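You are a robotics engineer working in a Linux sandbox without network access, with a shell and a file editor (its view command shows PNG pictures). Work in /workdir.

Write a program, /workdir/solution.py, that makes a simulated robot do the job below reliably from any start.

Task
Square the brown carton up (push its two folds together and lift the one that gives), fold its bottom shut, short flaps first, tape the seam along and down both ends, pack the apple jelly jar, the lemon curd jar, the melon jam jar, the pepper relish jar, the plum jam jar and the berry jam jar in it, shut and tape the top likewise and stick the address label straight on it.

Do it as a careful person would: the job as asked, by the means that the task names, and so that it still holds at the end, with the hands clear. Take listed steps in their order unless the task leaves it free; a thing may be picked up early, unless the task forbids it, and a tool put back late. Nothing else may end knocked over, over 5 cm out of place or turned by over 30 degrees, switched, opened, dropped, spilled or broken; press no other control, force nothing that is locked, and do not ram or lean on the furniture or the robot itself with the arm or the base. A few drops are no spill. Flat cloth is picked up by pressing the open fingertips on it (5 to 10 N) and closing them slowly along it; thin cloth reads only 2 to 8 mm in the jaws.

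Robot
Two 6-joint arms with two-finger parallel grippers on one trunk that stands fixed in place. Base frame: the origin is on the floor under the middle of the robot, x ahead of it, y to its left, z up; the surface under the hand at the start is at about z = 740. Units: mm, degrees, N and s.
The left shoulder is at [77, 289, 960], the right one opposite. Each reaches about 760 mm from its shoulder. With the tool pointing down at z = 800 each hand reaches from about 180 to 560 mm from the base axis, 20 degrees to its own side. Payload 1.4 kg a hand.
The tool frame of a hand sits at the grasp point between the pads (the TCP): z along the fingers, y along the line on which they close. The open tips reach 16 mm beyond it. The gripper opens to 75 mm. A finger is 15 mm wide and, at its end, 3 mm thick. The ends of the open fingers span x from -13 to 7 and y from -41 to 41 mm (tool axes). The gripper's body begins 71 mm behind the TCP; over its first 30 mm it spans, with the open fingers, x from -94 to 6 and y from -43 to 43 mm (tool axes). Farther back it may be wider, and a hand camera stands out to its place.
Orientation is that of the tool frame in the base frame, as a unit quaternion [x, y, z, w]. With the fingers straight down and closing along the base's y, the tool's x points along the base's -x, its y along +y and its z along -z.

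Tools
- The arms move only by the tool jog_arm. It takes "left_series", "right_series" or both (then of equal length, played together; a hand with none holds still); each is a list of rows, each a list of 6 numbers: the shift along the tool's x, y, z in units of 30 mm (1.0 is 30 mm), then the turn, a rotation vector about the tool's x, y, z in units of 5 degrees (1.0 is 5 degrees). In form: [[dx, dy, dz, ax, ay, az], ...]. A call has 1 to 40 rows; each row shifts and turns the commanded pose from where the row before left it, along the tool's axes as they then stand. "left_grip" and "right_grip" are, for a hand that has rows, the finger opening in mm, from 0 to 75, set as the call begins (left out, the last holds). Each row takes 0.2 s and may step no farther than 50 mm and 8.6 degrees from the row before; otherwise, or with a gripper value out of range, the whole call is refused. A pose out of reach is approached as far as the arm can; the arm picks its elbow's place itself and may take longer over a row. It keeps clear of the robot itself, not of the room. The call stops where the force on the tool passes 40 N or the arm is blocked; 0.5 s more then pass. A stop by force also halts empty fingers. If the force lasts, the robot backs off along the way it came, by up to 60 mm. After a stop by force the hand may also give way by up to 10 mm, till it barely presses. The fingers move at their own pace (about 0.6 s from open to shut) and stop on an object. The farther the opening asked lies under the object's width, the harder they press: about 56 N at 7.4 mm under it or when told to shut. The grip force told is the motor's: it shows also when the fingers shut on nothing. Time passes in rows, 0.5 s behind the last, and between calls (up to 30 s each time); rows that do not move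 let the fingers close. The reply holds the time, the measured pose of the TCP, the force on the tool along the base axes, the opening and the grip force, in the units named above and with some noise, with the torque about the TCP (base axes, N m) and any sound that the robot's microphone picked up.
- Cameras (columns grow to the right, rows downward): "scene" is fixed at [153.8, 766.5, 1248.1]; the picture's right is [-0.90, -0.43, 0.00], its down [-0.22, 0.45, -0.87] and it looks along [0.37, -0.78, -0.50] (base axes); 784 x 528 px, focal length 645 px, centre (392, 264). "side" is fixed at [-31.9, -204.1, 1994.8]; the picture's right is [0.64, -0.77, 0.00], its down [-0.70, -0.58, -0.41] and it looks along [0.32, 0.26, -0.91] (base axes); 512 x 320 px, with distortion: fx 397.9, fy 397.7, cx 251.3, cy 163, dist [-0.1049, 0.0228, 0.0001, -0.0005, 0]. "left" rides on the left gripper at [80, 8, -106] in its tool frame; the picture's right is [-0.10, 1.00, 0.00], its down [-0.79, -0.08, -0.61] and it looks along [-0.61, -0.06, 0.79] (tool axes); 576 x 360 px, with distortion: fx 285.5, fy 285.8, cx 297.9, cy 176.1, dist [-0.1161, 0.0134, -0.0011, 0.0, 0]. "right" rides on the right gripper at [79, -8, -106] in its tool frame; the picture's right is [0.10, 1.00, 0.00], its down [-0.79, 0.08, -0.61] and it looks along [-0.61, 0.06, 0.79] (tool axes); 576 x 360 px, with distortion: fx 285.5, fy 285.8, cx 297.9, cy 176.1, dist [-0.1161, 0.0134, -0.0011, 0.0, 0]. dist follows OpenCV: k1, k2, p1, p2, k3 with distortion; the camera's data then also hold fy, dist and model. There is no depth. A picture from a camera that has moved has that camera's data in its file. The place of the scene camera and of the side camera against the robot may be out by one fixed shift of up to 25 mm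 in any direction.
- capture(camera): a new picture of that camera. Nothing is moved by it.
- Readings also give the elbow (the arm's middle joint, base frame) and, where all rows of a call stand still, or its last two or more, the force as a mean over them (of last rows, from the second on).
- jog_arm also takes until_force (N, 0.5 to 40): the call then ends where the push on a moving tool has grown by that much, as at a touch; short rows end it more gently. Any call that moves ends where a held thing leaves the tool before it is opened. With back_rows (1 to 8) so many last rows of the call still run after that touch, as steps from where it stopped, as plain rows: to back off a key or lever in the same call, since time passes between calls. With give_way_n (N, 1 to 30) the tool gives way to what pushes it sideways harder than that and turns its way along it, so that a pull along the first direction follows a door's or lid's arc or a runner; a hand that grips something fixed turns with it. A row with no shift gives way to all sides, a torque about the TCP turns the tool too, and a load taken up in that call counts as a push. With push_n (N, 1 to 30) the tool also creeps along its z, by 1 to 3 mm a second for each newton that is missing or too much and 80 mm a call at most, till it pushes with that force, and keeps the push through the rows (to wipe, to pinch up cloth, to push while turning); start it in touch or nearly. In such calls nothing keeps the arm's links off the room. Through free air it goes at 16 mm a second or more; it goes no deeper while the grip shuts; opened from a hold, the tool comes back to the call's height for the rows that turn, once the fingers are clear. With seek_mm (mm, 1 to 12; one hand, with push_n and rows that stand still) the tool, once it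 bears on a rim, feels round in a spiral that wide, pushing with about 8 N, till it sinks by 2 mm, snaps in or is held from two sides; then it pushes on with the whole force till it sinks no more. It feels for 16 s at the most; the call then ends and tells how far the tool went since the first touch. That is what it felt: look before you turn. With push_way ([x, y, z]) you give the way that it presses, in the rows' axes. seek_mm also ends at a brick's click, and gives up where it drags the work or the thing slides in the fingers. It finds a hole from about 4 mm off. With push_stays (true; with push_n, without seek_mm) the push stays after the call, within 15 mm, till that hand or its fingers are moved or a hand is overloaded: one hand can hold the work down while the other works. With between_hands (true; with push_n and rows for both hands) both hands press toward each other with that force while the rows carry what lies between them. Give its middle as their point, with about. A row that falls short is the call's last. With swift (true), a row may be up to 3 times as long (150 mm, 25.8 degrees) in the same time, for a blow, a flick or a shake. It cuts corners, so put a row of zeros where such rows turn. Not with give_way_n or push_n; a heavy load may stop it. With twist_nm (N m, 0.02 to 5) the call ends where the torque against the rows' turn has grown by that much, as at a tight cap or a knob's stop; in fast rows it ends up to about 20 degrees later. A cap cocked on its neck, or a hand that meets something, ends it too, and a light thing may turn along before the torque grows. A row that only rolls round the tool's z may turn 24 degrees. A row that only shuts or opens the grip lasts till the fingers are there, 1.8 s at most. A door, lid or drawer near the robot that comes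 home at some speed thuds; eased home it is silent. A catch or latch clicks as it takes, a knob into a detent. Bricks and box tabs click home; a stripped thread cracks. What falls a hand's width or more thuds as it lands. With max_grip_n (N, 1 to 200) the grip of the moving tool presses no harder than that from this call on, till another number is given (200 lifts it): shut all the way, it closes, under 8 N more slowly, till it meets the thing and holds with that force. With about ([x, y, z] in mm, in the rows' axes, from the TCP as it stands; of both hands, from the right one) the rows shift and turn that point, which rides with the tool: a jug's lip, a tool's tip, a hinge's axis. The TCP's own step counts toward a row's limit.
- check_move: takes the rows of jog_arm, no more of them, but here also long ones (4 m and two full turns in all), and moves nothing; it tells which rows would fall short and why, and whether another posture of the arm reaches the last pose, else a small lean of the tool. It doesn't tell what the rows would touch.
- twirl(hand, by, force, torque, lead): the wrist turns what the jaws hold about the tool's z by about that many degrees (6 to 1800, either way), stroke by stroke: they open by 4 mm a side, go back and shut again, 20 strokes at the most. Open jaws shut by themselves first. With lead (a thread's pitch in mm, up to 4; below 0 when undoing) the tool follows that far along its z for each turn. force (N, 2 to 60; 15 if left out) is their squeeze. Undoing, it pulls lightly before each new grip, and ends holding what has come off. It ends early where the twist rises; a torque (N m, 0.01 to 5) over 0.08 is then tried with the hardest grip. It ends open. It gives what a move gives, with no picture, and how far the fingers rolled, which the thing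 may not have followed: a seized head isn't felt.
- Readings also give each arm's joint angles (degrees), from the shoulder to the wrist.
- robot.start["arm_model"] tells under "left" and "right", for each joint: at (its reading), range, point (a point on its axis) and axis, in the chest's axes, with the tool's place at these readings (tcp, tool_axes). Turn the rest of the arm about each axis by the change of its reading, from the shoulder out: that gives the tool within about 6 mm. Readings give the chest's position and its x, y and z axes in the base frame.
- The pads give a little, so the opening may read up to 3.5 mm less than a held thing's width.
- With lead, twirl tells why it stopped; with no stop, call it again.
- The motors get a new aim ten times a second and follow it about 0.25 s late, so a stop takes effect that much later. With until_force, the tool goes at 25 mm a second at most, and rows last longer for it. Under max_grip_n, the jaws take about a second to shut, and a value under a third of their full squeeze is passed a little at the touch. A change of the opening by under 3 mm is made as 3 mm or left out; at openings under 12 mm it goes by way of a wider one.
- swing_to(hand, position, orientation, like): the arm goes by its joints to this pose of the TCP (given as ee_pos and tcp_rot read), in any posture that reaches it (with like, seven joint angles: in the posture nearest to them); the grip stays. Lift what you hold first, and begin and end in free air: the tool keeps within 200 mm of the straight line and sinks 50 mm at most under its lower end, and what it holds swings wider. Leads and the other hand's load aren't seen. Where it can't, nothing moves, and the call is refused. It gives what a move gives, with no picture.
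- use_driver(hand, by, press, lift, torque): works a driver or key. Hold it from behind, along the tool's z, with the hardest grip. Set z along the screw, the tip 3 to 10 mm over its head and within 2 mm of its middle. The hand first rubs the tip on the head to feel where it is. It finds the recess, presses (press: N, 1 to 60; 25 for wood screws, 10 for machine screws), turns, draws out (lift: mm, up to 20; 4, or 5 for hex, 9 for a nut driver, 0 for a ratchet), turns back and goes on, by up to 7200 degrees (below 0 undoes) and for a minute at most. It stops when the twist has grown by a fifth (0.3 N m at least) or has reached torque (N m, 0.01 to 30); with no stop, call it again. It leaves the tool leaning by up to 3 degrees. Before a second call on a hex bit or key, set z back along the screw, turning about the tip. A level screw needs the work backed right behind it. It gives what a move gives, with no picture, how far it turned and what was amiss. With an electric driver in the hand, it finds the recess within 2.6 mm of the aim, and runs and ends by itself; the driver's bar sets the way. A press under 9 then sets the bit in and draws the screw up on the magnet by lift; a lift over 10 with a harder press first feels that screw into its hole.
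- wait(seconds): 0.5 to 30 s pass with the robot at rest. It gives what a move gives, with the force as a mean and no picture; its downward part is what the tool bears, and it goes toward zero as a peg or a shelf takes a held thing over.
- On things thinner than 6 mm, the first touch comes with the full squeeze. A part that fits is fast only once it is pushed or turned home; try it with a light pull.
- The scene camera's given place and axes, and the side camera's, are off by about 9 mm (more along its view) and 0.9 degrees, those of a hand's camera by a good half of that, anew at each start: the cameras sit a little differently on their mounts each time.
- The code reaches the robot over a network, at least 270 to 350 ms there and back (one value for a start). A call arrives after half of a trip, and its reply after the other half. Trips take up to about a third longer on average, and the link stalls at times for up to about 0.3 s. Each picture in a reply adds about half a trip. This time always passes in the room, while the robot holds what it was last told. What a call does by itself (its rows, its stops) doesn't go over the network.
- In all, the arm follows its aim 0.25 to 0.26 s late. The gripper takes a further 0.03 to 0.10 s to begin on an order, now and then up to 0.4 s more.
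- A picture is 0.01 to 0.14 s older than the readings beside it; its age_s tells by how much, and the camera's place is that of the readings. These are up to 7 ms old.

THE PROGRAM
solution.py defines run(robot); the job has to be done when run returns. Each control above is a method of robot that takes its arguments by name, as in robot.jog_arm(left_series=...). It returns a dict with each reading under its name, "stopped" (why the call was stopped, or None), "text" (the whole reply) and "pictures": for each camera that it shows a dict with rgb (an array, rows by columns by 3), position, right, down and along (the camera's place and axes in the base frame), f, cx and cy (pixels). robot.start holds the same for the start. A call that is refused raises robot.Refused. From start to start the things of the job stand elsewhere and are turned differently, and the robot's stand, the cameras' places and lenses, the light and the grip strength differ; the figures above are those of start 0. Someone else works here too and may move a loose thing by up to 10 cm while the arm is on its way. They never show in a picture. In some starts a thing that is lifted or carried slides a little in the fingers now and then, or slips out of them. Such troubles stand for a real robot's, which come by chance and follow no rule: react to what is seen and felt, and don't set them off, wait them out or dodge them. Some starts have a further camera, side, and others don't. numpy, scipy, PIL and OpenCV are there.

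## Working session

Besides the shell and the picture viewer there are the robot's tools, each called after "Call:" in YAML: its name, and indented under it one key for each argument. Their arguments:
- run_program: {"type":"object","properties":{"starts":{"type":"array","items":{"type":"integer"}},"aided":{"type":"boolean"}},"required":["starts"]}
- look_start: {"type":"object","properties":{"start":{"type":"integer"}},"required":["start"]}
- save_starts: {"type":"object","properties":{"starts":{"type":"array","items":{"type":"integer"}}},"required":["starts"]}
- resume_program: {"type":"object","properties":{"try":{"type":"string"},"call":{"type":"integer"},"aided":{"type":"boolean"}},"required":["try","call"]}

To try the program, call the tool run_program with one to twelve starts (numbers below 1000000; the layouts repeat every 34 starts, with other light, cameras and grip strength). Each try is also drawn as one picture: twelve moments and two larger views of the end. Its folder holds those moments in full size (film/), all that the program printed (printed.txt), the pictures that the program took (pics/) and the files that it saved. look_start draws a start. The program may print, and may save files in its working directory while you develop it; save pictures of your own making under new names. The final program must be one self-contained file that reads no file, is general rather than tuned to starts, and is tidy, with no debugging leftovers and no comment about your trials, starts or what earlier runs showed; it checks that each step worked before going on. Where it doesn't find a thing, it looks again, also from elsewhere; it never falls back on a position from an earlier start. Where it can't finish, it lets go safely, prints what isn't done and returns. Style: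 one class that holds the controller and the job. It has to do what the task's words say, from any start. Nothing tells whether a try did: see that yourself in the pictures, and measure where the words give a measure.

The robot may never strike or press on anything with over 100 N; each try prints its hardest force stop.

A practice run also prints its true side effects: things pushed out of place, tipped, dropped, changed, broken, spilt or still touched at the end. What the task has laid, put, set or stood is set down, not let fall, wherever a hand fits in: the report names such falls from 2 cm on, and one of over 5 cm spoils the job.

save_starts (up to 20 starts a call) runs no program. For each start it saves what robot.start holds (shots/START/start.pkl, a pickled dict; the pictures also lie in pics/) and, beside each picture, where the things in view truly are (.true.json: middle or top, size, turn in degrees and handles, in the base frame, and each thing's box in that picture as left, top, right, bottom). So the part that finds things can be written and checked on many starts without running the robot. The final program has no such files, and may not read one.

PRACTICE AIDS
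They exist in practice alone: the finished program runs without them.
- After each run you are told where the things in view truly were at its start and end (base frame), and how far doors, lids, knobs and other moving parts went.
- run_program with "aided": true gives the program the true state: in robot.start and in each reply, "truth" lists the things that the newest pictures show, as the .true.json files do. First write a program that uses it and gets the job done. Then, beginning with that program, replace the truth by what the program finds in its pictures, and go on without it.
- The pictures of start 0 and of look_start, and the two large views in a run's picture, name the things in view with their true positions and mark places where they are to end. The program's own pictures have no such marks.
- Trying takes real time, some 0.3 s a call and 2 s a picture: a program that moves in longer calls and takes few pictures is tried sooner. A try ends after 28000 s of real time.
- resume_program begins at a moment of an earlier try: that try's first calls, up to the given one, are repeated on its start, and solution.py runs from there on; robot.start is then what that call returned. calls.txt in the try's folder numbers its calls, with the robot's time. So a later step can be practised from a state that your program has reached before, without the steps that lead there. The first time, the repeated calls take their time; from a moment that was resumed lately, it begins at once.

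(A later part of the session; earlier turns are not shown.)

```bash
cd /workdir; ls; wc -l src/*; cat build.sh; cat src/00* src/10_geometry.py src/20_model.py
```

```text
__pycache__
build.sh
dev.py
exp1.py
lib.py
old
packer.py
pics
runs
shots
solution.py
src
start0
tmp
tools
vis.py
  182 src/10_geometry.py
   28 src/20_model.py
   99 src/30_shapes.py
  114 src/33_things.py
  231 src/36_vision.py
   23 src/38_kinds.py
  236 src/40_motion.py
  243 src/50_seeing.py
 1156 total
#!/bin/bash
cd /workdir; cat src/*.py > packer.py
"""Erect a flat carton, tape its bottom, pack six jars in it, tape its top and label it."""
import re
from collections import namedtuple
from functools import lru_cache
from itertools import product

import cv2
import numpy as np
from scipy import ndimage
from scipy.optimize import least_squares
from scipy.sparse.csgraph import dijkstra
from scipy.spatial.transform import Rotation

# ---------------------------------------------------------------- the robot (mm, degrees, N)

HANDS = ("left", "right")
OTHER = {"left": "right", "right": "left"}
SIDE = {"left": 1, "right": -1}
LOW = np.array([-148.0, -88, 2, -88, 2, -118])
HIGH = np.array([173.0, 118, 175, 88, 178, 118])
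UPPER_ARM, WRIST_LINK = 264.0, 74.0
FOREARM = np.array([245.0, 0, 60])
HAND_OFFSET = np.array([44.0, 0, 166.3])
FLANGE = np.array([[0.0, 0, 1], [0, 1, 0], [-1, 0, 0]])
GIVE = np.degrees(1 / np.array([80.0, 80, 80, 10, 10, 10]))  # servo give, degrees per N m
FRICTION = np.array([0.35, 0.9, 1.0, 1.0, 0.65, 0.6])  # how far a joint rests short of its aim
# What the motors do not read: the links' give to a push and to their weight, in degrees per N m,
# and the gears' play, which goes with the load or else against the motion.
FLEX = np.array([0.09, 0.08, 0.08, 0.2, 0.2, 0.2])
SAG = np.array([0, 0.03, 0, 0.26, 0, 0])
LASH = np.array([0, 0.15, 0.15, 0.13, 0.14, 0.09])
PLAY = np.array([0.15, 0.06, 0.01, 0.01, 0.06, 0.07])
LINK_MASS = (1.4, 1.0, 0.45, 0.4, 0.7)
TIP = np.array([-3.0, 0, 16])
DOWN = np.diag([-1.0, 1, -1])
X, Y, Z = np.eye(3)
NONE = np.zeros(3)

# A point of a path: the TCP's pose, and the force that the hand exerts at a point of the tool.
Way = namedtuple("Way", "p R force at", defaults=(NONE, TIP))


def vec(*values):
    return np.array(values, float)


def unit(v):
    v = np.asarray(v, float)
    return v / np.linalg.norm(v, axis=-1, keepdims=True)


def cross(a, b):
    return np.array([a[1] * b[2] - a[2] * b[1], a[2] * b[0] - a[0] * b[2], a[0] * b[1] - a[1] * b[0]])


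def cos(angle):
    return np.cos(np.radians(angle))


def sin(angle):
    return np.sin(np.radians(angle))


def atan(y, x):
    return np.degrees(np.arctan2(y, x))


def wrap(angle, period=360):
    return (angle + period / 2) % period - period / 2


def rx(angle):
    c, s = cos(angle), sin(angle)
    return np.array([[1, 0, 0], [0, c, -s], [0, s, c]])


def ry(angle):
    c, s = cos(angle), sin(angle)
    return np.array([[c, 0, s], [0, 1, 0], [-s, 0, c]])


def rz(angle):
    c, s = cos(angle), sin(angle)
    return np.array([[c, -s, 0], [s, c, 0], [0, 0, 1]])


def turn(rotation_vector):
    return cv2.Rodrigues(np.radians(np.asarray(rotation_vector, float)))[0]


def turn_of(R):
    return np.degrees(Rotation.from_matrix(R).as_rotvec())


def frame(z, y):
    """The axes whose z is given and whose y is as near as may be to the given one."""
    z = unit(z)
    y = unit(y - z * (z @ y))
    return np.column_stack([cross(y, z), y, z])


def lean(azimuth, tilt, roll=0):
    """The axes of a tool that points down, tilted toward an azimuth, with its camera behind it."""
    return rz(azimuth) @ ry(-tilt) @ DOWN @ rz(roll)


def place(point, R, force=NONE, at=TIP):
    """The way point that brings the tool's point `at` to `point`."""
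    at = np.asarray(at, float)
    return Way(np.asarray(point, float) - R @ at, R, np.asarray(force, float), at)


def blend(a, b, t):
    """Between two way points, with the second one's tool point on a straight line."""
    R = a.R @ turn(turn_of(a.R.T @ b.R) * t)
    point = (1 - t) * (a.p + a.R @ b.at) + t * (b.p + b.R @ b.at)
    return place(point, R, (1 - t) * a.force + t * b.force, b.at)


def shoulder(hand):
    return vec(60, 300 * SIDE[hand], 960)


def chain(hand, q):
    """The TCP's pose, and a point on each joint's axis with that axis."""
    s = SIDE[hand]
    R1 = rz(-s * q[0])
    p2 = shoulder(hand) + 20 * R1[:, 0]
    p3 = p2 + UPPER_ARM * (R1 @ ry(q[1]))[:, 2]
    p4 = p3 + R1 @ ry(q[1] + q[2] - 90) @ FOREARM
    R4 = R1 @ ry(q[1] + q[2] + q[3] - 90)
    p5 = p4 + WRIST_LINK * R4[:, 0]
    R5 = R4 @ rz(s * (q[4] - 90))
    R = R5 @ rx(-s * q[5]) @ FLANGE
    points = np.array([shoulder(hand), p2, p3, p4, p5, p5])
    axes = np.array([-s * Z, R1[:, 1], R1[:, 1], R1[:, 1], s * R4[:, 2], -s * R5[:, 0]])
    return p5 + R @ HAND_OFFSET, R, points, axes


def forward(hand, q):
    return chain(hand, q)[:2]


def inverse(hand, p, R):
    """Joint angles for a pose, and how many degrees are left to the nearest limit."""
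    s = SIDE[hand]
    w = p - R @ HAND_OFFSET - shoulder(hand)
    azimuth = atan(w[1], w[0])
    R1 = rz(azimuth)
    z = R1.T @ R[:, 2]
    yaw = np.degrees(np.arcsin(np.clip(z[1], -1, 1)))
    pitch = wrap(atan(-z[2], z[0]) - 60) + 60
    out = np.hypot(w[0], w[1]) - 20 - WRIST_LINK * cos(pitch)
    up = w[2] + WRIST_LINK * sin(pitch)
    a, b = UPPER_ARM, np.linalg.norm(FOREARM)
    beyond = np.hypot(out, up) - a - b
    d = np.clip(np.hypot(out, up), 20, a + b - 1e-6)
    q2 = atan(out, up) - np.degrees(np.arccos(np.clip((a * a + d * d - b * b) / (2 * a * d), -1, 1)))
    bend = 180 - np.degrees(np.arccos(np.clip((a * a + b * b - d * d) / (2 * a * b), -1, 1)))
    q3 = bend + atan(FOREARM[2], FOREARM[0])
    M = (R1 @ ry(pitch) @ rz(yaw)).T @ R @ FLANGE.T
    q = vec(-s * azimuth, q2, q3, pitch - q2 - q3 + 90, 90 + s * yaw, -s * atan(M[2, 1], M[1, 1]))
    stretch = (bend - 10) / 2 if beyond < 0 else -5 - beyond
    return q, min((q - LOW).min(), (HIGH - q).min(), stretch)


def torques(hand, q, force, at):
    """Joint torques (N m) with which the arm exerts a force at a point of its tool."""
    p, R, points, axes = chain(hand, q)
    return (np.cross(p + R @ at - points, force) * axes).sum(1) / 1000


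def weight_torques(hand, q):
    """Joint torques (N m) that the arm's own weight puts on it."""
    _, R, points, axes = chain(hand, q)
    middles = (points[1:4] + points[2:5]) / 2
    centres = np.vstack([middles, points[4], points[4] + R @ vec(5, 0, 70)])
    arms = centres[None] - points[:, None]
    moments = arms[..., 0] * axes[:, 1:2] - arms[..., 1] * axes[:, 0:1]
    return (np.triu(np.ones((6, 6)))[:, 1:] * moments) @ LINK_MASS * 9.81e-3




def droop(hand, q, effort):
    """How far the links stand from their motors under their weight and the torques that they exert."""
    weight = weight_torques(hand, q)
    return SAG * weight - FLEX * effort + LASH * np.tanh((weight - effort) / 0.05)


# What a start leaves unknown about an arm: its joints' zeros, the place and the tilt of its foot,
# and the place and the turn of its camera.
OFFSET, FOOT, TILT, MOUNT = slice(0, 6), slice(6, 9), slice(9, 12), slice(12, 18)
ARM_SPREAD = np.r_[1.2, 1.5, 1.5, 2.5, 1.7, 2.2, [6.0] * 3, 0.4, 0.4, 0, [5.0] * 3, [0.5] * 3]
SCENE_SPREAD = vec(15, 15, 15, 0.8, 0.8, 0.8)
# The edges that outline the tip of an open finger in its hand's camera, in tool axes.
FINGER_EDGES = vec([[5, 37.5, 16.2], [-4, 37.5, 15.6]], [[-4, 37.5, 15.6], [-11, 37.5, 8.8]],
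                   [[6.2, 40.5, 13.5], [6.2, 44.7, -8.5]])
FINGERS = np.array([FINGER_EDGES * (1, -1, 1), FINGER_EDGES])


def true_pose(hand, q, error):
    (p, R), tilt = forward(hand, q + error[OFFSET]), turn(error[TILT])
    return shoulder(hand) + error[FOOT] + tilt @ (p - shoulder(hand)), tilt @ R


def true_inverse(hand, p, R, error):
    tilt = turn(error[TILT])
    q = inverse(hand, shoulder(hand) + tilt.T @ (p - shoulder(hand) - error[FOOT]), tilt.T @ R)[0]
    return q - error[OFFSET]cat: 'src/00*': No such file or directory
```

```bash
cd /workdir; cat src/30_shapes.py src/33_things.py
```

```text
# ---------------------------------------------------------------- shapes, to keep clear of things

Block = namedtuple("Block", "centre axes half")
TABLE = 740.0
CLEAR = 25.0
ROBOT_BODY = [Block(vec(0, 0, 790), np.eye(3), vec(175, 430, 50)), Block(vec(-50, 0, 1200), np.eye(3), vec(70, 70, 400))]
ROBOT_BODY += [Block(shoulder(hand) - 60 * Z, np.eye(3), vec(45, 45, 70)) for hand in HANDS]
FIXTURES = ROBOT_BODY + [Block(vec(500, 0, TABLE - 500), np.eye(3), vec(2000, 2000, 500))]


def hand_balls(hand, opening):
    """Balls (x, y, z, radius) that fill the fingers, the gripper and the camera, in tool axes."""
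    finger = [(-3, 1, 9, 8), (-5, 3, -8, 10), (-7, 5, -28, 13), (-28, 6, -38, 12), (-8, 8, -48, 14),
              (-50, 8, -54, 13), (-10, 24, -68, 16), (-44, 22, -68, 16), (-78, 22, -68, 16)]
    balls = [(x, s * (opening / 2 + y), z, r) for x, y, z, r in finger for s in (-1, 1)]
    balls += [(x, y, -87, 21) for x in (-14, -44, -74) for y in (-24, 24)]
    side = 8 * SIDE[hand]
    return np.array(balls + [(-44, 0, -120, 32), (-44, 0, -160, 34), (12, side, -135, 14),
                             (45, side, -128, 12), (80, side, -115, 22)], float)


def moved(balls, p, R):
    return np.column_stack([p + balls[:, :3] @ R.T, balls[:, 3]])


def arm_balls(hand, q, balls):
    """The hand's balls and the arm's in the base frame."""
    p, R, points, axes = chain(hand, q)
    links = [points[4] + SIDE[hand] * axes[4] * 50, points[3], (points[3] + points[4]) / 2]
    links += list(np.linspace(points[3], points[2], 7)[1:]) + list(np.linspace(points[2], points[1], 6)[1:-1])
    return np.vstack([moved(balls, p, R), np.column_stack([links, np.full(len(links), 37.0)])])


def gap(a, b):
    """The least distance between two sets of balls."""
    return (np.linalg.norm(a[:, None, :3] - b[:, :3], axis=2) - a[:, None, 3] - b[:, 3]).min()


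def stacked(blocks):
    return [np.array(part) for part in zip(*blocks)]


def block_gap(balls, stack):
    """The least distance between balls and stacked blocks."""
    centres, axes, halves = stack
    out = np.abs((balls[None, :, :3] - centres[:, None]) @ axes) - halves[:, None]
    return (np.linalg.norm(np.maximum(out, 0), axis=2) + np.minimum(out.max(2), 0) - balls[:, 3]).min()


def hits(eye, points, blocks):
    """Which rays from an eye through points meet a block."""
    centres, axes, halves = stacked(blocks)
    start, along = (eye - centres)[:, None] @ axes, (points - eye) @ axes + 1e-9
    middle, half = -start / along, halves[:, None] / np.abs(along)
    return ((middle - half).max(2) < (middle + half).min(2)).any(0)


def standing(place_on_table, yaw, size):
    """A block that stands on the table."""
    return Block(vec(*place_on_table[:2], TABLE + size[2] / 2), rz(yaw), vec(*size) / 2)


def route(start, goal, clearance, extra):
    """Joint waypoints of a short path between two postures that keeps CLEAR, or less near its
    ends where they have less. `extra` are postures worth passing through."""
    weights = vec(1, 1, 1, 0.5, 0.5, 0.3)
    ends = [(q, clearance(q) - 2) for q in (start, goal)]

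    def free(q, need):
        return clearance(q) >= min(need, *(c + np.linalg.norm((q - end) * weights) for end, c in ends))

    def passable(a, b, need):
        count = 2 + int(np.linalg.norm((b - a) * weights) / 2)
        return all(free(a + (b - a) * t, need) for t in rng.permutation(np.linspace(0, 1, count + 1)[1:-1]))

    rng = np.random.default_rng(0)
    for need, samples in ((CLEAR, 0), (CLEAR, 80), (CLEAR / 2, 160), (3, 240)):
        drawn = [start + (goal - start) * np.clip(rng.uniform(-0.3, 1.3), 0, 1)
                 + rng.normal(size=6) * rng.uniform(3, 25) for _ in range(samples)]
        nodes = np.array([start, goal] + [q for q in np.clip(extra + drawn, LOW + 4, HIGH - 4) if free(q, need)])
        cost = np.linalg.norm((nodes[:, None] - nodes) * weights, axis=2) + 5
        known = set()
        for _ in range(400):
            before = dijkstra(cost, indices=1, return_predecessors=True)[1]
            if before[0] < 0:
                break
            path = [0]
            while path[-1] != 1:
                path.append(before[path[-1]])
            for a, b in zip(path, path[1:]):
                if (a, b) not in known and not passable(nodes[a], nodes[b], need):
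                    cost[a, b] = cost[b, a] = 0
                    break
                known.add((a, b))
            else:
                return nodes[path]
    return None


# ---------------------------------------------------------------- the things

# A shape is a set of points on a thing's edges with the edges' directions. If it has blocks, what
# counts of it in a picture is their silhouette; else it is a level outline that runs anticlockwise.
Shape = namedtuple("Shape", "points along blocks", defaults=((),))

LONG, SHORT, CARD, FLAP = 210.0, 150.0, 4.0, 75.0
LONG_HINGE, SHORT_HINGE = 51.5, 47.5  # from the middle of the walls, along the carton's axis
JAR_TOP = TABLE + 43
LABEL_SIZE, LABEL_HEIGHT = vec(114, 76), TABLE + 75

# The carton's axes run to the right along the front wall, across to the back wall, and along the
# walls' creases to the end that is worked on. `corner` is the angle between the front and the left
# wall; `upper` and `lower` tell how far the flaps of that end and of the other one are folded in.
Carton = namedtuple("Carton", "centre axes corner upper lower")
LEFT, RIGHT, FRONT, BACK = range(4)


def walls(carton):
    """For the left, right, front and back wall: its middle, its outward and its level direction."""
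    e, n, _ = carton.axes.T
    side, out = e * cos(carton.corner) + n * sin(carton.corner), e * sin(carton.corner) - n * cos(carton.corner)
    return [(carton.centre + to + outward * CARD / 2, outward, level) for to, outward, level in
            ((-e * LONG / 2, -out, side), (e * LONG / 2, out, side), (-side * SHORT / 2, -n, e), (side * SHORT / 2, n, e))]


def carton_blocks(carton):
    blocks, axis = [], carton.axes[:, 2]
    for k, (middle, out, level) in enumerate(walls(carton)):
        half, hinge = ((SHORT / 2, SHORT_HINGE), (LONG / 2, LONG_HINGE))[k // 2]
        blocks.append(Block(middle, np.column_stack([level, axis, out]), vec(half - 1, hinge, CARD / 2)))
        for end, fold in ((axis, carton.upper[k]), (-axis, carton.lower[k])):
            up, face = end * cos(fold) - out * sin(fold), out * cos(fold) + end * sin(fold)
            blocks.append(Block(middle + end * hinge + up * FLAP / 2, np.column_stack([level, up, face]),
                                vec(half - 3, FLAP / 2, CARD / 2)))
    return blocks


def resting(carton):
    """The carton raised or lowered till it rests on the table."""
    lowest = min(b.centre[2] - np.abs(b.axes[2]) @ b.half for b in carton_blocks(carton))
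    return carton._replace(centre=carton.centre + Z * (TABLE - lowest))


def flat_carton(x, y, yaw):
    """The flat carton; at yaw 0 its bottom flaps point to the robot."""
    return resting(Carton(vec(x, y, 0), rz(yaw) @ np.column_stack([-Y, Z, -X]), 2.0, np.zeros(4), np.zeros(4)))


def changed(carton, change):
    """The carton shifted in x and y, turned, sheared, and with its upper flaps folded further."""
    return resting(Carton(carton.centre + vec(*change[:2], 0), rz(change[2]) @ carton.axes,
                          carton.corner + change[3], carton.upper + change[4:8], carton.lower))


def block_shape(blocks, spacing=18):
    """Blocks with points along their edges, but for the short ones."""
    edges = [line(*(b.centre + b.axes @ (b.half * np.roll((end, u, v), k)) for end in (-1, 1)), spacing)
             for b in blocks for k in range(3) if b.half[k] > 5 for u in (-1, 1) for v in (-1, 1)]
    return joined(*edges)._replace(blocks=tuple(blocks))


def drum(centre, radius, half_height, count=3):
    """Blocks that make up an upright cylinder."""
    half = vec(radius, radius * np.tan(np.pi / 2 / count), half_height)
    return tuple(Block(centre, rz(k * 180 / count), half) for k in range(count))


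def circle(centre, radius, count=24):
    angles = np.arange(count) * 360 / count
    out = np.column_stack([cos(angles), sin(angles), 0 * angles])
    return Shape(centre + radius * out, np.cross(Z, out))


def rectangle(centre, size, spacing=10):
    corners = vec([1, 1, 0], [-1, 1, 0], [-1, -1, 0], [1, -1, 0], [1, 1, 0]) * (*size, 0) / 2 + centre
    return joined(*(line(a, b, spacing) for a, b in zip(corners, corners[1:])))


def line(a, b, spacing=10):
    points = np.linspace(a, b, 3 + int(np.linalg.norm(b - a) / spacing))[1:-1]
    return Shape(points, np.tile(unit(b - a), (len(points), 1)))


def joined(*shapes):
    points, along, blocks = zip(*shapes)
    return Shape(np.vstack(points), np.vstack(along), sum(blocks, ()))


def placed_blocks(blocks, p, R):
    return tuple(Block(p + R @ b.centre, R @ b.axes, b.half) for b in blocks)


def posed(shape, p, R):
    return Shape(p + shape.points @ R.T, shape.along @ R.T, placed_blocks(shape.blocks, p, R))


def placed(shape, x, y, yaw=0):
    return posed(shape, vec(x, y, 0), rz(yaw))


def mirrored(shape):
    """A level outline together with its mirror image in the plane x = 0."""
    return joined(shape, Shape(shape.points * (-1, 1, 1), shape.along * (1, -1, -1)))


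# The lit upper face of the flat carton at yaw 0, and the slits between the flaps of its upper layer.
FLAT_OUTLINE = mirrored(joined(*(line(vec(*a), vec(*b), 8) for a, b in (
    ((0, -181.2, 752), (50, -181.2, 752)), ((56, -177.3, 753), (124, -177.3, 753)),
    ((126.6, -174, 753), (126.6, 24, 753)), ((126.2, 36, 745), (126.2, 174, 745)),
    ((120, 177.3, 747.7), (56, 177.3, 747.7)), ((50, 181.2, 746.5), (0, 181.2, 746.5))))))
FLAT_SLITS = mirrored(line(vec(58, 30, 752), vec(118, 30, 752), 5))
```

```bash
cd /workdir; cat src/38_kinds.py src/40_motion.py
```

```text
# A kind of thing at x = y = yaw = 0: what is looked for in pictures, the tone inside that, and the
# blocks that the arms keep clear of.
Kind = namedtuple("Kind", "shape tone solid")

JAR_HUES = {"apple jelly": 112, "lemon curd": 48, "melon jam": 21, "pepper relish": 1, "plum jam": 277, "berry jam": 225}
JAR = Kind(circle(Z * JAR_TOP, 16), pale_tone, drum(Z * (TABLE + JAR_TOP) / 2, 24.5, (JAR_TOP - TABLE) / 2))
GUN_MIDDLE = TABLE + 29
HANDLE = Block(vec(-92, -17, GUN_MIDDLE), np.eye(3), vec(59, 11, 20))
HUB = vec(33, 8, TABLE + 54.5)
KINDS = {
    **dict.fromkeys(JAR_HUES, JAR),
    "flat": Kind(FLAT_OUTLINE, lit_card_tone, (standing((0, 0), 0, (253, 363, 13)),)),
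    "gun": Kind(joined(block_shape([HANDLE], 10), circle(HUB, 36)._replace(blocks=drum(HUB, 36, 0.05, 12))), red_tone,
                (HANDLE, standing((33, 8), 0, (105, 105, 58)), standing((112, -28), -42, (100, 50, 58)))),
    "label": Kind(rectangle(Z * LABEL_HEIGHT, LABEL_SIZE), white_tone,
                  (standing((26, 0), 0, (120, 120, 75)), Block(Z * LABEL_HEIGHT, np.eye(3), vec(57, 38, 1)))),
    "leaflet": Kind(line(vec(0, -210, TABLE), vec(0, 210, TABLE)), green_tone,
                    (Block(vec(68, 0, TABLE + 133), ry(27), vec(6, 220, 155)), standing((120, 0), 0, (200, 440, 30)))),
    "table edge": Kind(line(vec(0, 420, TABLE), vec(0, -180, TABLE)), green_tone, ()),
    "clutter": Kind(None, None, (standing((500, 100), 0, (660, 1200, 95)), standing((800, 100), 0, (320, 1200, 290)))),
}


class Packer:
    """The controller of both arms and the packing job."""

    class Failed(Exception):
        """A step that could not be done."""

    def __init__(self, robot):
        self.robot = robot
        self.reading = robot.start
        self.error = {h: np.zeros(len(ARM_SPREAD)) for h in HANDS}
        self.error["scene"] = np.zeros(6)
        self.load = {h: (0.0, NONE) for h in HANDS}
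        self.sense = {h: np.zeros(6) for h in HANDS}
        self.trim = {h: np.zeros(6) for h in HANDS}
        self.holding = None
        self.carried = {h: np.zeros((0, 4)) for h in HANDS}
        self.places, self.carton, self.parking = {"clutter": NONE}, None, {}
        self.gains = {camera: white_balance(robot.start["pictures"][camera]["rgb"]) for camera in self.error}
        self.aim, self.meant, self.way, self.seat = {}, {}, {}, {}
        for hand in HANDS:
            self.resync(hand)
            (p, R), (eye, axes) = self.pose(hand), camera_pose(robot.start["pictures"][hand])
            self.seat[hand] = (R.T @ (eye - p), R.T @ axes)

    def note(self, *words):
        pass

    def require(self, condition, otherwise):
        if not condition:
            raise self.Failed(otherwise)

    # ------------------------------------------------------------ where the hands are

    def joints(self, hand):
        R = Rotation.from_quat(self.reading[hand + "_tcp_rot"]).as_matrix()
        return inverse(hand, np.array(self.reading[hand + "_ee_pos"]), R)[0]

    def opening(self, hand):
        return self.reading[hand + "_opening"]

    def burden(self, hand, q, force=NONE, at=TIP):
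        """Joint torques for what the hand carries and for the force that it exerts."""
        weight, centre = self.load[hand]
        return torques(hand, q, weight * Z, centre) + torques(hand, q, force, at)

    def links(self, hand, q):
        """The angles of the links when the motors read q."""
        way = self.way.get(hand, Way(NONE, DOWN))
        return q + droop(hand, q, self.burden(hand, q, way.force, way.at)) - PLAY * self.sense[hand]

    def pose(self, hand):
        """The TCP's true pose, as far as it is known."""
        return true_pose(hand, self.links(hand, self.joints(hand)), self.error[hand])

    def point(self, hand, at=TIP):
        p, R = self.pose(hand)
        return p + R @ at

    def resync(self, hand):
        """After a call that fell short the arm's aim is where it stands."""
        self.aim[hand] = self.meant[hand] = self.joints(hand)
        self.trim[hand] = np.zeros(6)
        self.way.pop(hand, None)
        self.way[hand] = Way(*self.pose(hand))

    def solve(self, hand, way):
        """The joint readings at which the hand truly is at a way point."""
        q = true_inverse(hand, way.p, way.R, self.error[hand])
        return q - droop(hand, q, self.burden(hand, q, way.force, way.at))

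    # ------------------------------------------------------------ moving

    def aims_along(self, hand, ways):
        """Joint aims that make up for the arm's give and friction along a path."""
        aims = []
        for way in ways:
            q = self.solve(hand, way)
            step = (q - self.meant[hand]) / 0.25
            self.sense[hand] = np.clip(self.sense[hand] + step, -1, 1)
            self.meant[hand], self.way[hand] = q, way
            lead = GIVE * self.burden(hand, q, way.force, way.at) + (FRICTION + PLAY) * self.sense[hand]
            aims.append(np.clip(q + lead + self.trim[hand], LOW + 0.5, HIGH - 0.5))
        return aims

    def rows(self, hand, start, aims):
        p, R = forward(hand, start)
        rows = []
        for q in aims:
            p1, R1 = forward(hand, q)
            rows.append(np.r_[R.T @ (p1 - p) / 30, turn_of(R.T @ R1) / 5])
            p, R = p1, R1
        return np.array(rows)

    def play(self, aims, grip=None, rest=1, creep=None, **options):
        """Run series of joint aims; False where the robot stopped short. With creep no call goes
        farther than that, so that a hand may bear on something that does not yield."""
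        series = {h: [self.aim[h]] for h in aims}
        travel = [0.0]
        for k in range(max(len(a) for a in aims.values()) + rest):
            goal = {h: a[min(k, len(a) - 1)] for h, a in aims.items()}
            sizes = np.array([self.rows(h, series[h][-1], [goal[h]])[0] for h in aims])
            shift, swing = np.linalg.norm(sizes.reshape(-1, 2, 3), axis=2).max(0) * (30, 5)
            count = 1 + int(max(shift / (creep / 2 if creep else 45), swing / 8))
            travel += [max(shift, 2.5 * swing) / count] * count
            for h in aims:
                series[h] += list(np.linspace(series[h][-1], goal[h], count + 1)[1:])
        first = 1
        while first < len(travel):
            count = int(np.clip((np.cumsum(travel[first:]) <= (creep or np.inf)).sum(), 1, 40))
            call = dict(options)
            for h in aims:
                part = series[h][first:first + count]
                call[h + "_series"] = self.rows(h, self.aim[h], part).tolist()
                if grip and h in grip:
                    call[h + "_grip"] = float(grip[h])
                self.aim[h] = part[-1]
            self.reading = self.robot.jog_arm(**call)
            why = self.reading["stopped"] or ""
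            if "held thing left" in why and not self.holding:
                first += int(re.search(r"row (\d+)", why)[1]) - 1
                self.aim.update({h: self.joints(h) for h in aims})
                return self.play({h: series[h][first:] for h in aims}, grip, 0, creep, **options)
            if why or "out of reach" in self.reading["text"]:
                for h in aims:
                    self.resync(h)
                return False
            first += count
        return True

    def move(self, paths, step=20, swing=5, **options):
        """Take one hand or both along straight pieces through way points, in step."""
        fine = {h: [self.way[h]] for h in paths}
        for k in range(max(len(p) for p in paths.values())):
            legs = {h: (fine[h][-1], p[min(k, len(p) - 1)]) for h, p in paths.items()}
            count = 1 + int(max(max(np.linalg.norm(b.p - a.p) / step,
                                    np.linalg.norm(turn_of(a.R.T @ b.R)) / swing,
                                    np.linalg.norm(b.force - a.force) / 3) for a, b in legs.values()))
            for h, (a, b) in legs.items():
                fine[h] += [blend(a, b, (i + 1) / count) for i in range(count)]
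        return self.play({h: self.aims_along(h, fine[h][1:]) for h in paths}, **options)

    def swing(self, goals, **options):
        """Take one hand or both to way points by their joints."""
        ends = {h: (inverse(h, *self.way[h][:2])[0], inverse(h, *w[:2])[0]) for h, w in goals.items()}
        count = 1 + int(max(np.abs(b - a) @ vec(1, 1, 1, 0.6, 0.6, 0.6) for a, b in ends.values()) / 8)
        ways = {h: [Way(*forward(h, q)) for q in np.linspace(a, b, count + 1)[1:-1]] + [goals[h]]
                for h, (a, b) in ends.items()}
        return self.play({h: self.aims_along(h, ways[h]) for h in goals}, **options)

    def settle(self, *hands, tries=2, within=1.5):
        """Bring hands in free air the last millimetres to their way points."""
        for _ in range(tries):
            aims = {}
            for h in hands:
                way, q = self.way[h], self.joints(h)
                p, R = self.pose(h)
                if np.linalg.norm(p + R @ way.at - way.p - way.R @ way.at) < within:
                    continue
                short = np.clip(self.meant[h] + PLAY * self.sense[h] - q, -5, 5)
                short[np.abs(short) < 0.12] = 0
                sense = np.where(short == 0, self.sense[h], np.sign(short))
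                self.trim[h] = np.clip(self.trim[h] + 0.4 * short, -3, 3)
                aims[h] = [self.aim[h] + short + 0.8 * FRICTION * (sense - self.sense[h])]
                self.sense[h] = sense
            if not aims:
                break
            self.play(aims, rest=2)

    def go(self, hand, *ways, grip=None, exact=False, **options):
        done = self.move({hand: ways}, grip=None if grip is None else {hand: grip},
                         rest=2 if exact else 1, **options)
        if done and exact:
            self.settle(hand)
        return done

    def grip(self, hand, opening, **options):
        self.play({hand: [self.aim[hand]]}, grip={hand: opening}, rest=3, **options)
        return self.opening(hand)

    def rest(self, hand):
        self.play({hand: [self.aim[hand]]}, rest=1)

    def shifted(self, hand, by, force=NONE):
        way = self.way[hand]
        return Way(way.p + by, way.R, np.asarray(force, float), way.at)


    # ------------------------------------------------------------ keeping clear

    def posture(self, hand):
        return inverse(hand, *self.way[hand][:2])[0]

    def balls(self, hand, opening=None):
        opening = self.opening(hand) if opening is None else opening
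        return np.vstack([hand_balls(hand, opening), self.carried[hand]])

    def obstacles(self, but=()):
        blocks = list(FIXTURES)
        for name, (x, y, yaw) in self.places.items():
            if name not in but:
                blocks += placed_blocks(KINDS[name].solid, vec(x, y, 0), rz(yaw))
        return blocks + (carton_blocks(self.carton) if self.carton and "carton" not in but else [])

    def clearance(self, hand, opening=None, but=()):
        """A function that tells how far a posture of the arm keeps from everything else."""
        other = OTHER[hand]
        balls, beside = self.balls(hand, opening), arm_balls(other, self.posture(other), self.balls(other))
        blocks = stacked(self.obstacles(but))

        def clearance(q):
            arm = arm_balls(hand, q, balls)
            return min(gap(arm, beside), gap(arm[:len(balls)], arm[-4:]), block_gap(arm[:-3], blocks))
        return clearance

    def travel(self, hand, way, grip=None, exact=False):
        """Take a hand to a way point round whatever is known to be in the way."""
        goal, margin = inverse(hand, way.p, way.R)
        if margin < 0:
            raise self.Failed(f"the {hand} hand cannot reach its place")
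        raised = [inverse(hand, w.p + Z * up - w.R[:, 2] * back, w.R) for w in (self.way[hand], way)
                  for up, back in ((40, 0), (90, 0), (150, 0), (220, 0), (0, 50), (40, 50), (90, 100))]
        clearance = self.clearance(hand, max(self.opening(hand), grip or 0))
        path = route(self.posture(hand), goal, clearance, [q for q, left in raised if left > -20])
        if path is None:
            raise self.Failed(f"no free way for the {hand} hand")
        ways = []
        for a, b in zip(path, path[1:]):
            count = 1 + int(np.abs(b - a) @ vec(1, 1, 1, 0.6, 0.6, 0.6) / 8)
            ways += [Way(*forward(hand, q)) for q in np.linspace(a, b, count + 1)[[*range(1, count + 1), count]]]
        done = self.play({hand: self.aims_along(hand, ways[:-2] + [way])}, rest=2 if exact else 1,
                         grip=None if grip is None else {hand: grip})
        if done and exact:
            self.settle(hand)
        return done
```

```bash
cd /workdir; cat src/36_vision.py
```

```text
# ---------------------------------------------------------------- pictures

# A picture freed of distortion, with its camera's pose, focal length and centre, the balls of the
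# arms that may hide things in it, what the camera's pose is reckoned from, and its tones so far.
View = namedtuple("View", "camera rgb p R f centre arms state tones")


def white_balance(rgb):
    """Gains that make a picture's many greyish pixels grey."""
    colours = log_colours(rgb)[:, ::4, ::4].reshape(3, -1).T
    colours = colours[(colours.min(1) > 3.3) & (colours.max(1) < 5.4)]
    chroma, cast = colours - colours.mean(1, keepdims=True), np.zeros(3)
    for width in (0.15, 0.1, 0.08, 0.08):
        cast = np.average(chroma, axis=0, weights=np.exp(-((chroma - cast) ** 2).sum(1) / (2 * width ** 2)))
    return np.exp(-cast * (1, 0.4, 1))


def rectified(picture, gains):
    f, centre = float(picture["f"]), vec(picture["cx"], picture["cy"])
    rgb = np.clip(picture["rgb"] * gains, 0, 255).round().astype(np.uint8, order="C")
    if picture.get("dist") is not None:
        lens, plain = (vec([f, 0, centre[0]], [0, fy, centre[1]], [0, 0, 1]) for fy in (picture.get("fy", f), f))
        maps = cv2.initUndistortRectifyMap(lens, vec(*picture["dist"]), None, plain, rgb.shape[1::-1], cv2.CV_32FC1)
        rgb = cv2.remap(rgb, *maps, cv2.INTER_CUBIC, borderMode=cv2.BORDER_REPLICATE)
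    return rgb, f, centre


def camera_pose(picture):
    axes = np.column_stack([picture[name] for name in ("right", "down", "along")])
    return vec(*picture["position"]), Rotation.from_matrix(axes).as_matrix()


def project(view, points):
    local = ((points - view.p).reshape(-1, 3) @ view.R).reshape(np.shape(points))
    return local[..., :2] / np.maximum(local[..., 2:], 1.0) * view.f + view.centre


def sample(image, pixels):
    spots = np.clip(pixels, -9, 9999).reshape(-1, pixels.shape[-2], 2).astype(np.float32)
    values = cv2.remap(image, spots, None, cv2.INTER_LINEAR, borderMode=cv2.BORDER_REPLICATE)
    return values.reshape(pixels.shape[:-1] + image.shape[2:])


def visible(view, points):
    """Which points lie in the picture and are not hidden by an arm."""
    pixels = project(view, points)
    inside = ((pixels > 4) & (pixels < np.array(view.rgb.shape[1::-1]) - 5)).all(1)
    rays, to = unit(points - view.p), view.arms[:, :3] - view.p
    depth = rays @ to.T
    hidden = ((to * to).sum(1) - depth ** 2 < view.arms[:, 3] ** 2) & (depth > 0)
    return inside & ~(hidden & (depth < np.linalg.norm(points - view.p, axis=1)[:, None])).any(1)


def ramp(value, low, high):
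    return np.clip((value - low) / (high - low), 0, 1).astype(np.float32)


def log_colours(rgb):
    return np.moveaxis(np.log(cv2.GaussianBlur(rgb.astype(np.float32), (0, 0), 0.8) + 6), 2, 0)


# Tones tell for each pixel, from 0 to 1, how much it looks like the inside of an outline.

def card_tone(rgb):
    r, g, b = log_colours(rgb)
    return ramp(r - g + (g - b) / 2, 0.12, 0.32)


def lit_card_tone(rgb):
    return card_tone(rgb) * ramp(rgb[..., 0] - rgb[..., 2].astype(float), 20, 40)


def pale_tone(rgb):
    colours = log_colours(rgb)
    return ramp(colours.max(0) - colours.min(0), 0.6, 0.3)


def white_tone(rgb):
    darkest = log_colours(rgb).min(0)
    return ramp(darkest - ndimage.maximum_filter(darkest, 31), -0.42, -0.22) * ramp(darkest, 4.2, 4.6)


def red_tone(rgb):
    r, g, b = log_colours(rgb)
    return ramp(r - g - np.maximum(g - b, 0), 0.08, 0.3)


def green_tone(rgb):
    r, g, b = log_colours(rgb)
    return ramp(g - (2 * r + b) / 3, 0.04, 0.1)


def tone_at(view, tone, pixels):
    if tone not in view.tones:
        view.tones[tone] = np.uint8(tone(view.rgb) * 255)
    return sample(view.tones[tone], pixels) / np.float32(255)


def outline(shape, view):
    """The points of a shape that make its outline in a view, and their outward directions."""
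    if not shape.blocks:
        index, outward = np.arange(len(shape.points)), np.cross(shape.along, Z)
        return index, outward
    index = np.tile(np.arange(len(shape.points)), 2)
    outward = np.cross(shape.along, unit(shape.points - view.p))
    outward = np.vstack([outward, -outward]) / (np.linalg.norm(outward, axis=1)[index, None] + 1e-6)
    for by, wanted in ((0.4, False), (-2.5, True), (3, False), (7, False)):
        keep = hits(view.p, shape.points[index] + by * outward, shape.blocks) == wanted
        index, outward = index[keep], outward[keep]
    return index, outward


def search(views, tone, shape, pivot, reach, step, turns=(0,)):
    """How well a shape's outline fits the pictures at each shift and turn about a pivot: the share
    of it that has the right tones on its two sides, and the x, y and turn for each of these."""
    xs, ys = (np.arange(-r, r + step / 2, step) for r in np.broadcast_to(reach, 2))
    shifts = np.stack(np.meshgrid(xs, ys, [0], indexing="ij"), -1).reshape(-1, 1, 3)
    score, count = np.zeros((2, len(turns), len(shifts)))
    for view in views:
        index, outward = outline(shape, view)
        thin = slice(None, None, 1 + len(index) // 60)
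        points, outward = shape.points[index][thin], outward[thin]
        rows, columns = np.mgrid[:view.rgb.shape[0]:6, :view.rgb.shape[1]:6]
        rays = np.column_stack([np.column_stack([columns.ravel(), rows.ravel()]) - view.centre, np.full(rows.size, view.f)])
        clear = visible(view, view.p + unit(rays) @ view.R.T * np.linalg.norm(pivot - view.p))
        clear = np.pad(clear.reshape(rows.shape)[1:-1, 1:-1], 1).astype(np.float32)
        for k, angle in enumerate(turns if len(points) else ()):
            inner, outer = (project(view, (points + outward * by - pivot) @ rz(angle).T + pivot + shifts)
                            for by in (-0.7 * step - 1, 0.7 * step + 1))
            seen = np.minimum(sample(clear, inner / 6), sample(clear, outer / 6))
            score[k] += (seen * tone_at(view, tone, inner) * (1 - tone_at(view, tone, outer))).mean(1)
            count[k] += seen.mean(1)
    places = np.stack(np.meshgrid(turns, xs, ys, indexing="ij"), -1)[..., [1, 2, 0]]
    return (score / (count + 0.15 * len(views) ** 0.5)).reshape(places.shape[:3]), places


def peaks(score, places, count):
    """The best places of a search that are not next to a better one, with their scores."""
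    tops = (score == ndimage.maximum_filter(score, 5)) & (score > 0)
    order = np.argsort(-score[tops])[:count]
    return list(zip(places[tops][order], score[tops][order]))


def snap(view, tone, shape, reach):
    """Find the edges near a shape's outline: the points' numbers, the edge's pixel and normal for
    each of them, and how many points were looked for."""
    index, outward = outline(shape, view)
    keep = visible(view, shape.points[index])
    index, outward = index[keep], outward[keep]
    if not len(index):
        return index, np.zeros((0, 2)), np.zeros((0, 2)), 0
    points = shape.points[index]
    pixels = project(view, points)
    normals = unit((project(view, points + shape.along[index]) - pixels)[:, ::-1] * (1, -1) + 1e-9)
    normals *= np.sign(((project(view, points + outward) - pixels) * normals).sum(1))[:, None]
    steps = np.arange(-reach - 4, reach + 4.1, 0.5)
    across = pixels[:, None] + steps[:, None] * normals[:, None]
    inside = ndimage.uniform_filter1d(tone_at(view, tone, across), 5, axis=1)
    colour = np.mean([sample(view.rgb, across + normals[:, None, ::-1] * (by, -by)) for by in (-1, 0, 1)], axis=0)
    colour = ndimage.gaussian_filter1d(np.sqrt(colour + 4), 1.2, axis=1)
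    slope = np.linalg.norm(colour[:, 10:-6] - colour[:, 6:-10], axis=2)
    gate = np.maximum(inside[:, 3:-13] - inside[:, 13:-3], 0)
    crest = slope == ndimage.maximum_filter1d(slope, 3, axis=1)
    best = (crest * gate * np.sqrt(slope) * np.exp(-(steps[8:-8] / reach) ** 2 / 2))[:, 1:-1].argmax(1) + 1
    rows = np.arange(len(index))
    a, b, c = (slope[rows, best + k] for k in (-1, 0, 1))
    offset = steps[8:-8][best] + np.clip((a - c) / np.minimum(a - 2 * b + c, -1e-6), -1, 1) / 4
    found = (gate[rows, best] > 0.3) & crest[rows, best]
    return index[found], (pixels + offset[:, None] * normals)[found], normals[found], len(index)


def misfit(view, points, edges):
    """By how many pixels the points of a shape miss the edges that were found for them."""
    index, pixels, normals, _ = edges
    return ((project(view, points[index]) - pixels) * normals).sum(1)


def finger_shift(views, edges):
    """How many pixels a finger lies from where its edges are expected in all pictures of its hand."""
    slopes = np.array([np.gradient(cv2.GaussianBlur(np.sqrt(view.rgb.astype(np.float32)), (0, 0), 0.8), axis=(1, 0))
                       for view in views])
    across = [np.tensordot(unit((b - a)[::-1] * (1, -1)), slopes, (0, 1)) for a, b in edges]
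    strengths = [np.median(np.linalg.norm(slope, axis=-1), axis=0).astype(np.float32) for slope in across]
    best = np.zeros(2)
    for steps in (np.arange(-30, 31), np.arange(-1.5, 1.6, 0.125)):
        shifts = best + vec(*product(steps, steps))
        best = shifts[np.prod([sample(strength, np.linspace(a, b, 20) + shifts[:, None]).mean(1)
                               for strength, (a, b) in zip(strengths, edges)], axis=0).argmax()]
    return best


def colours_at(views, points):
    return np.vstack([sample(view.rgb, project(view, points))[visible(view, points)] for view in views])


def adjust(misses, values, mean, spread, scale, rounds=2):
    """The values that make the misses small, with little heed to those far beyond scale, and
    that keep within their spread of their mean."""
    free = np.flatnonzero(spread)
    values = np.array(values, float)
    for _ in range(rounds):
        now = misses(values)
        slopes = np.array([(misses(values + 0.01 * spread[k] * (np.arange(len(values)) == k)) - now) * 100
                           for k in free]).T
        away, step = (values - mean)[free] / spread[free], np.zeros(len(free))
        for tolerance in (3 * scale, 2 * scale, scale, scale, scale):
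            weighted = slopes.T / (tolerance ** 2 + (now + slopes @ step) ** 2)
            step = -np.linalg.solve(weighted @ slopes + np.eye(len(free)), weighted @ now + away)
        values[free] += step * spread[free]
    return values


def fit(views, tone, model, values, spread, reaches=(10, 6, 4, 3), slack=1.0):
    """Fit a shape, made by model from values, to the edges in pictures, each of which may be
    `slack` pixels out. Gives the values and the share of the outline that was found."""
    count = len(values)
    mean = values = np.r_[values, np.zeros(2 * len(views))]
    spread = np.r_[spread, np.full(2 * len(views), slack)]
    shape_for = lru_cache(32)(lambda *v: model(vec(*v)))
    for reach in reaches:
        shape, shifts = shape_for(*values[:count]), values[count:].reshape(-1, 2)
        edges = [snap(view._replace(centre=view.centre + shift), tone, shape, reach) for view, shift in zip(views, shifts)]

        def misses(values):
            points = shape_for(*values[:count]).points
            return np.concatenate([misfit(view._replace(centre=view.centre + shift), points, found) / 2
                                   for view, shift, found in zip(views, values[count:].reshape(-1, 2), edges)])
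        values = adjust(misses, values, mean, spread, max(reach / 10, 0.4), rounds=1)
    return values[:count], (np.abs(misses(values)) < 0.9).sum() / (sum(e[3] for e in edges) + 5)
```

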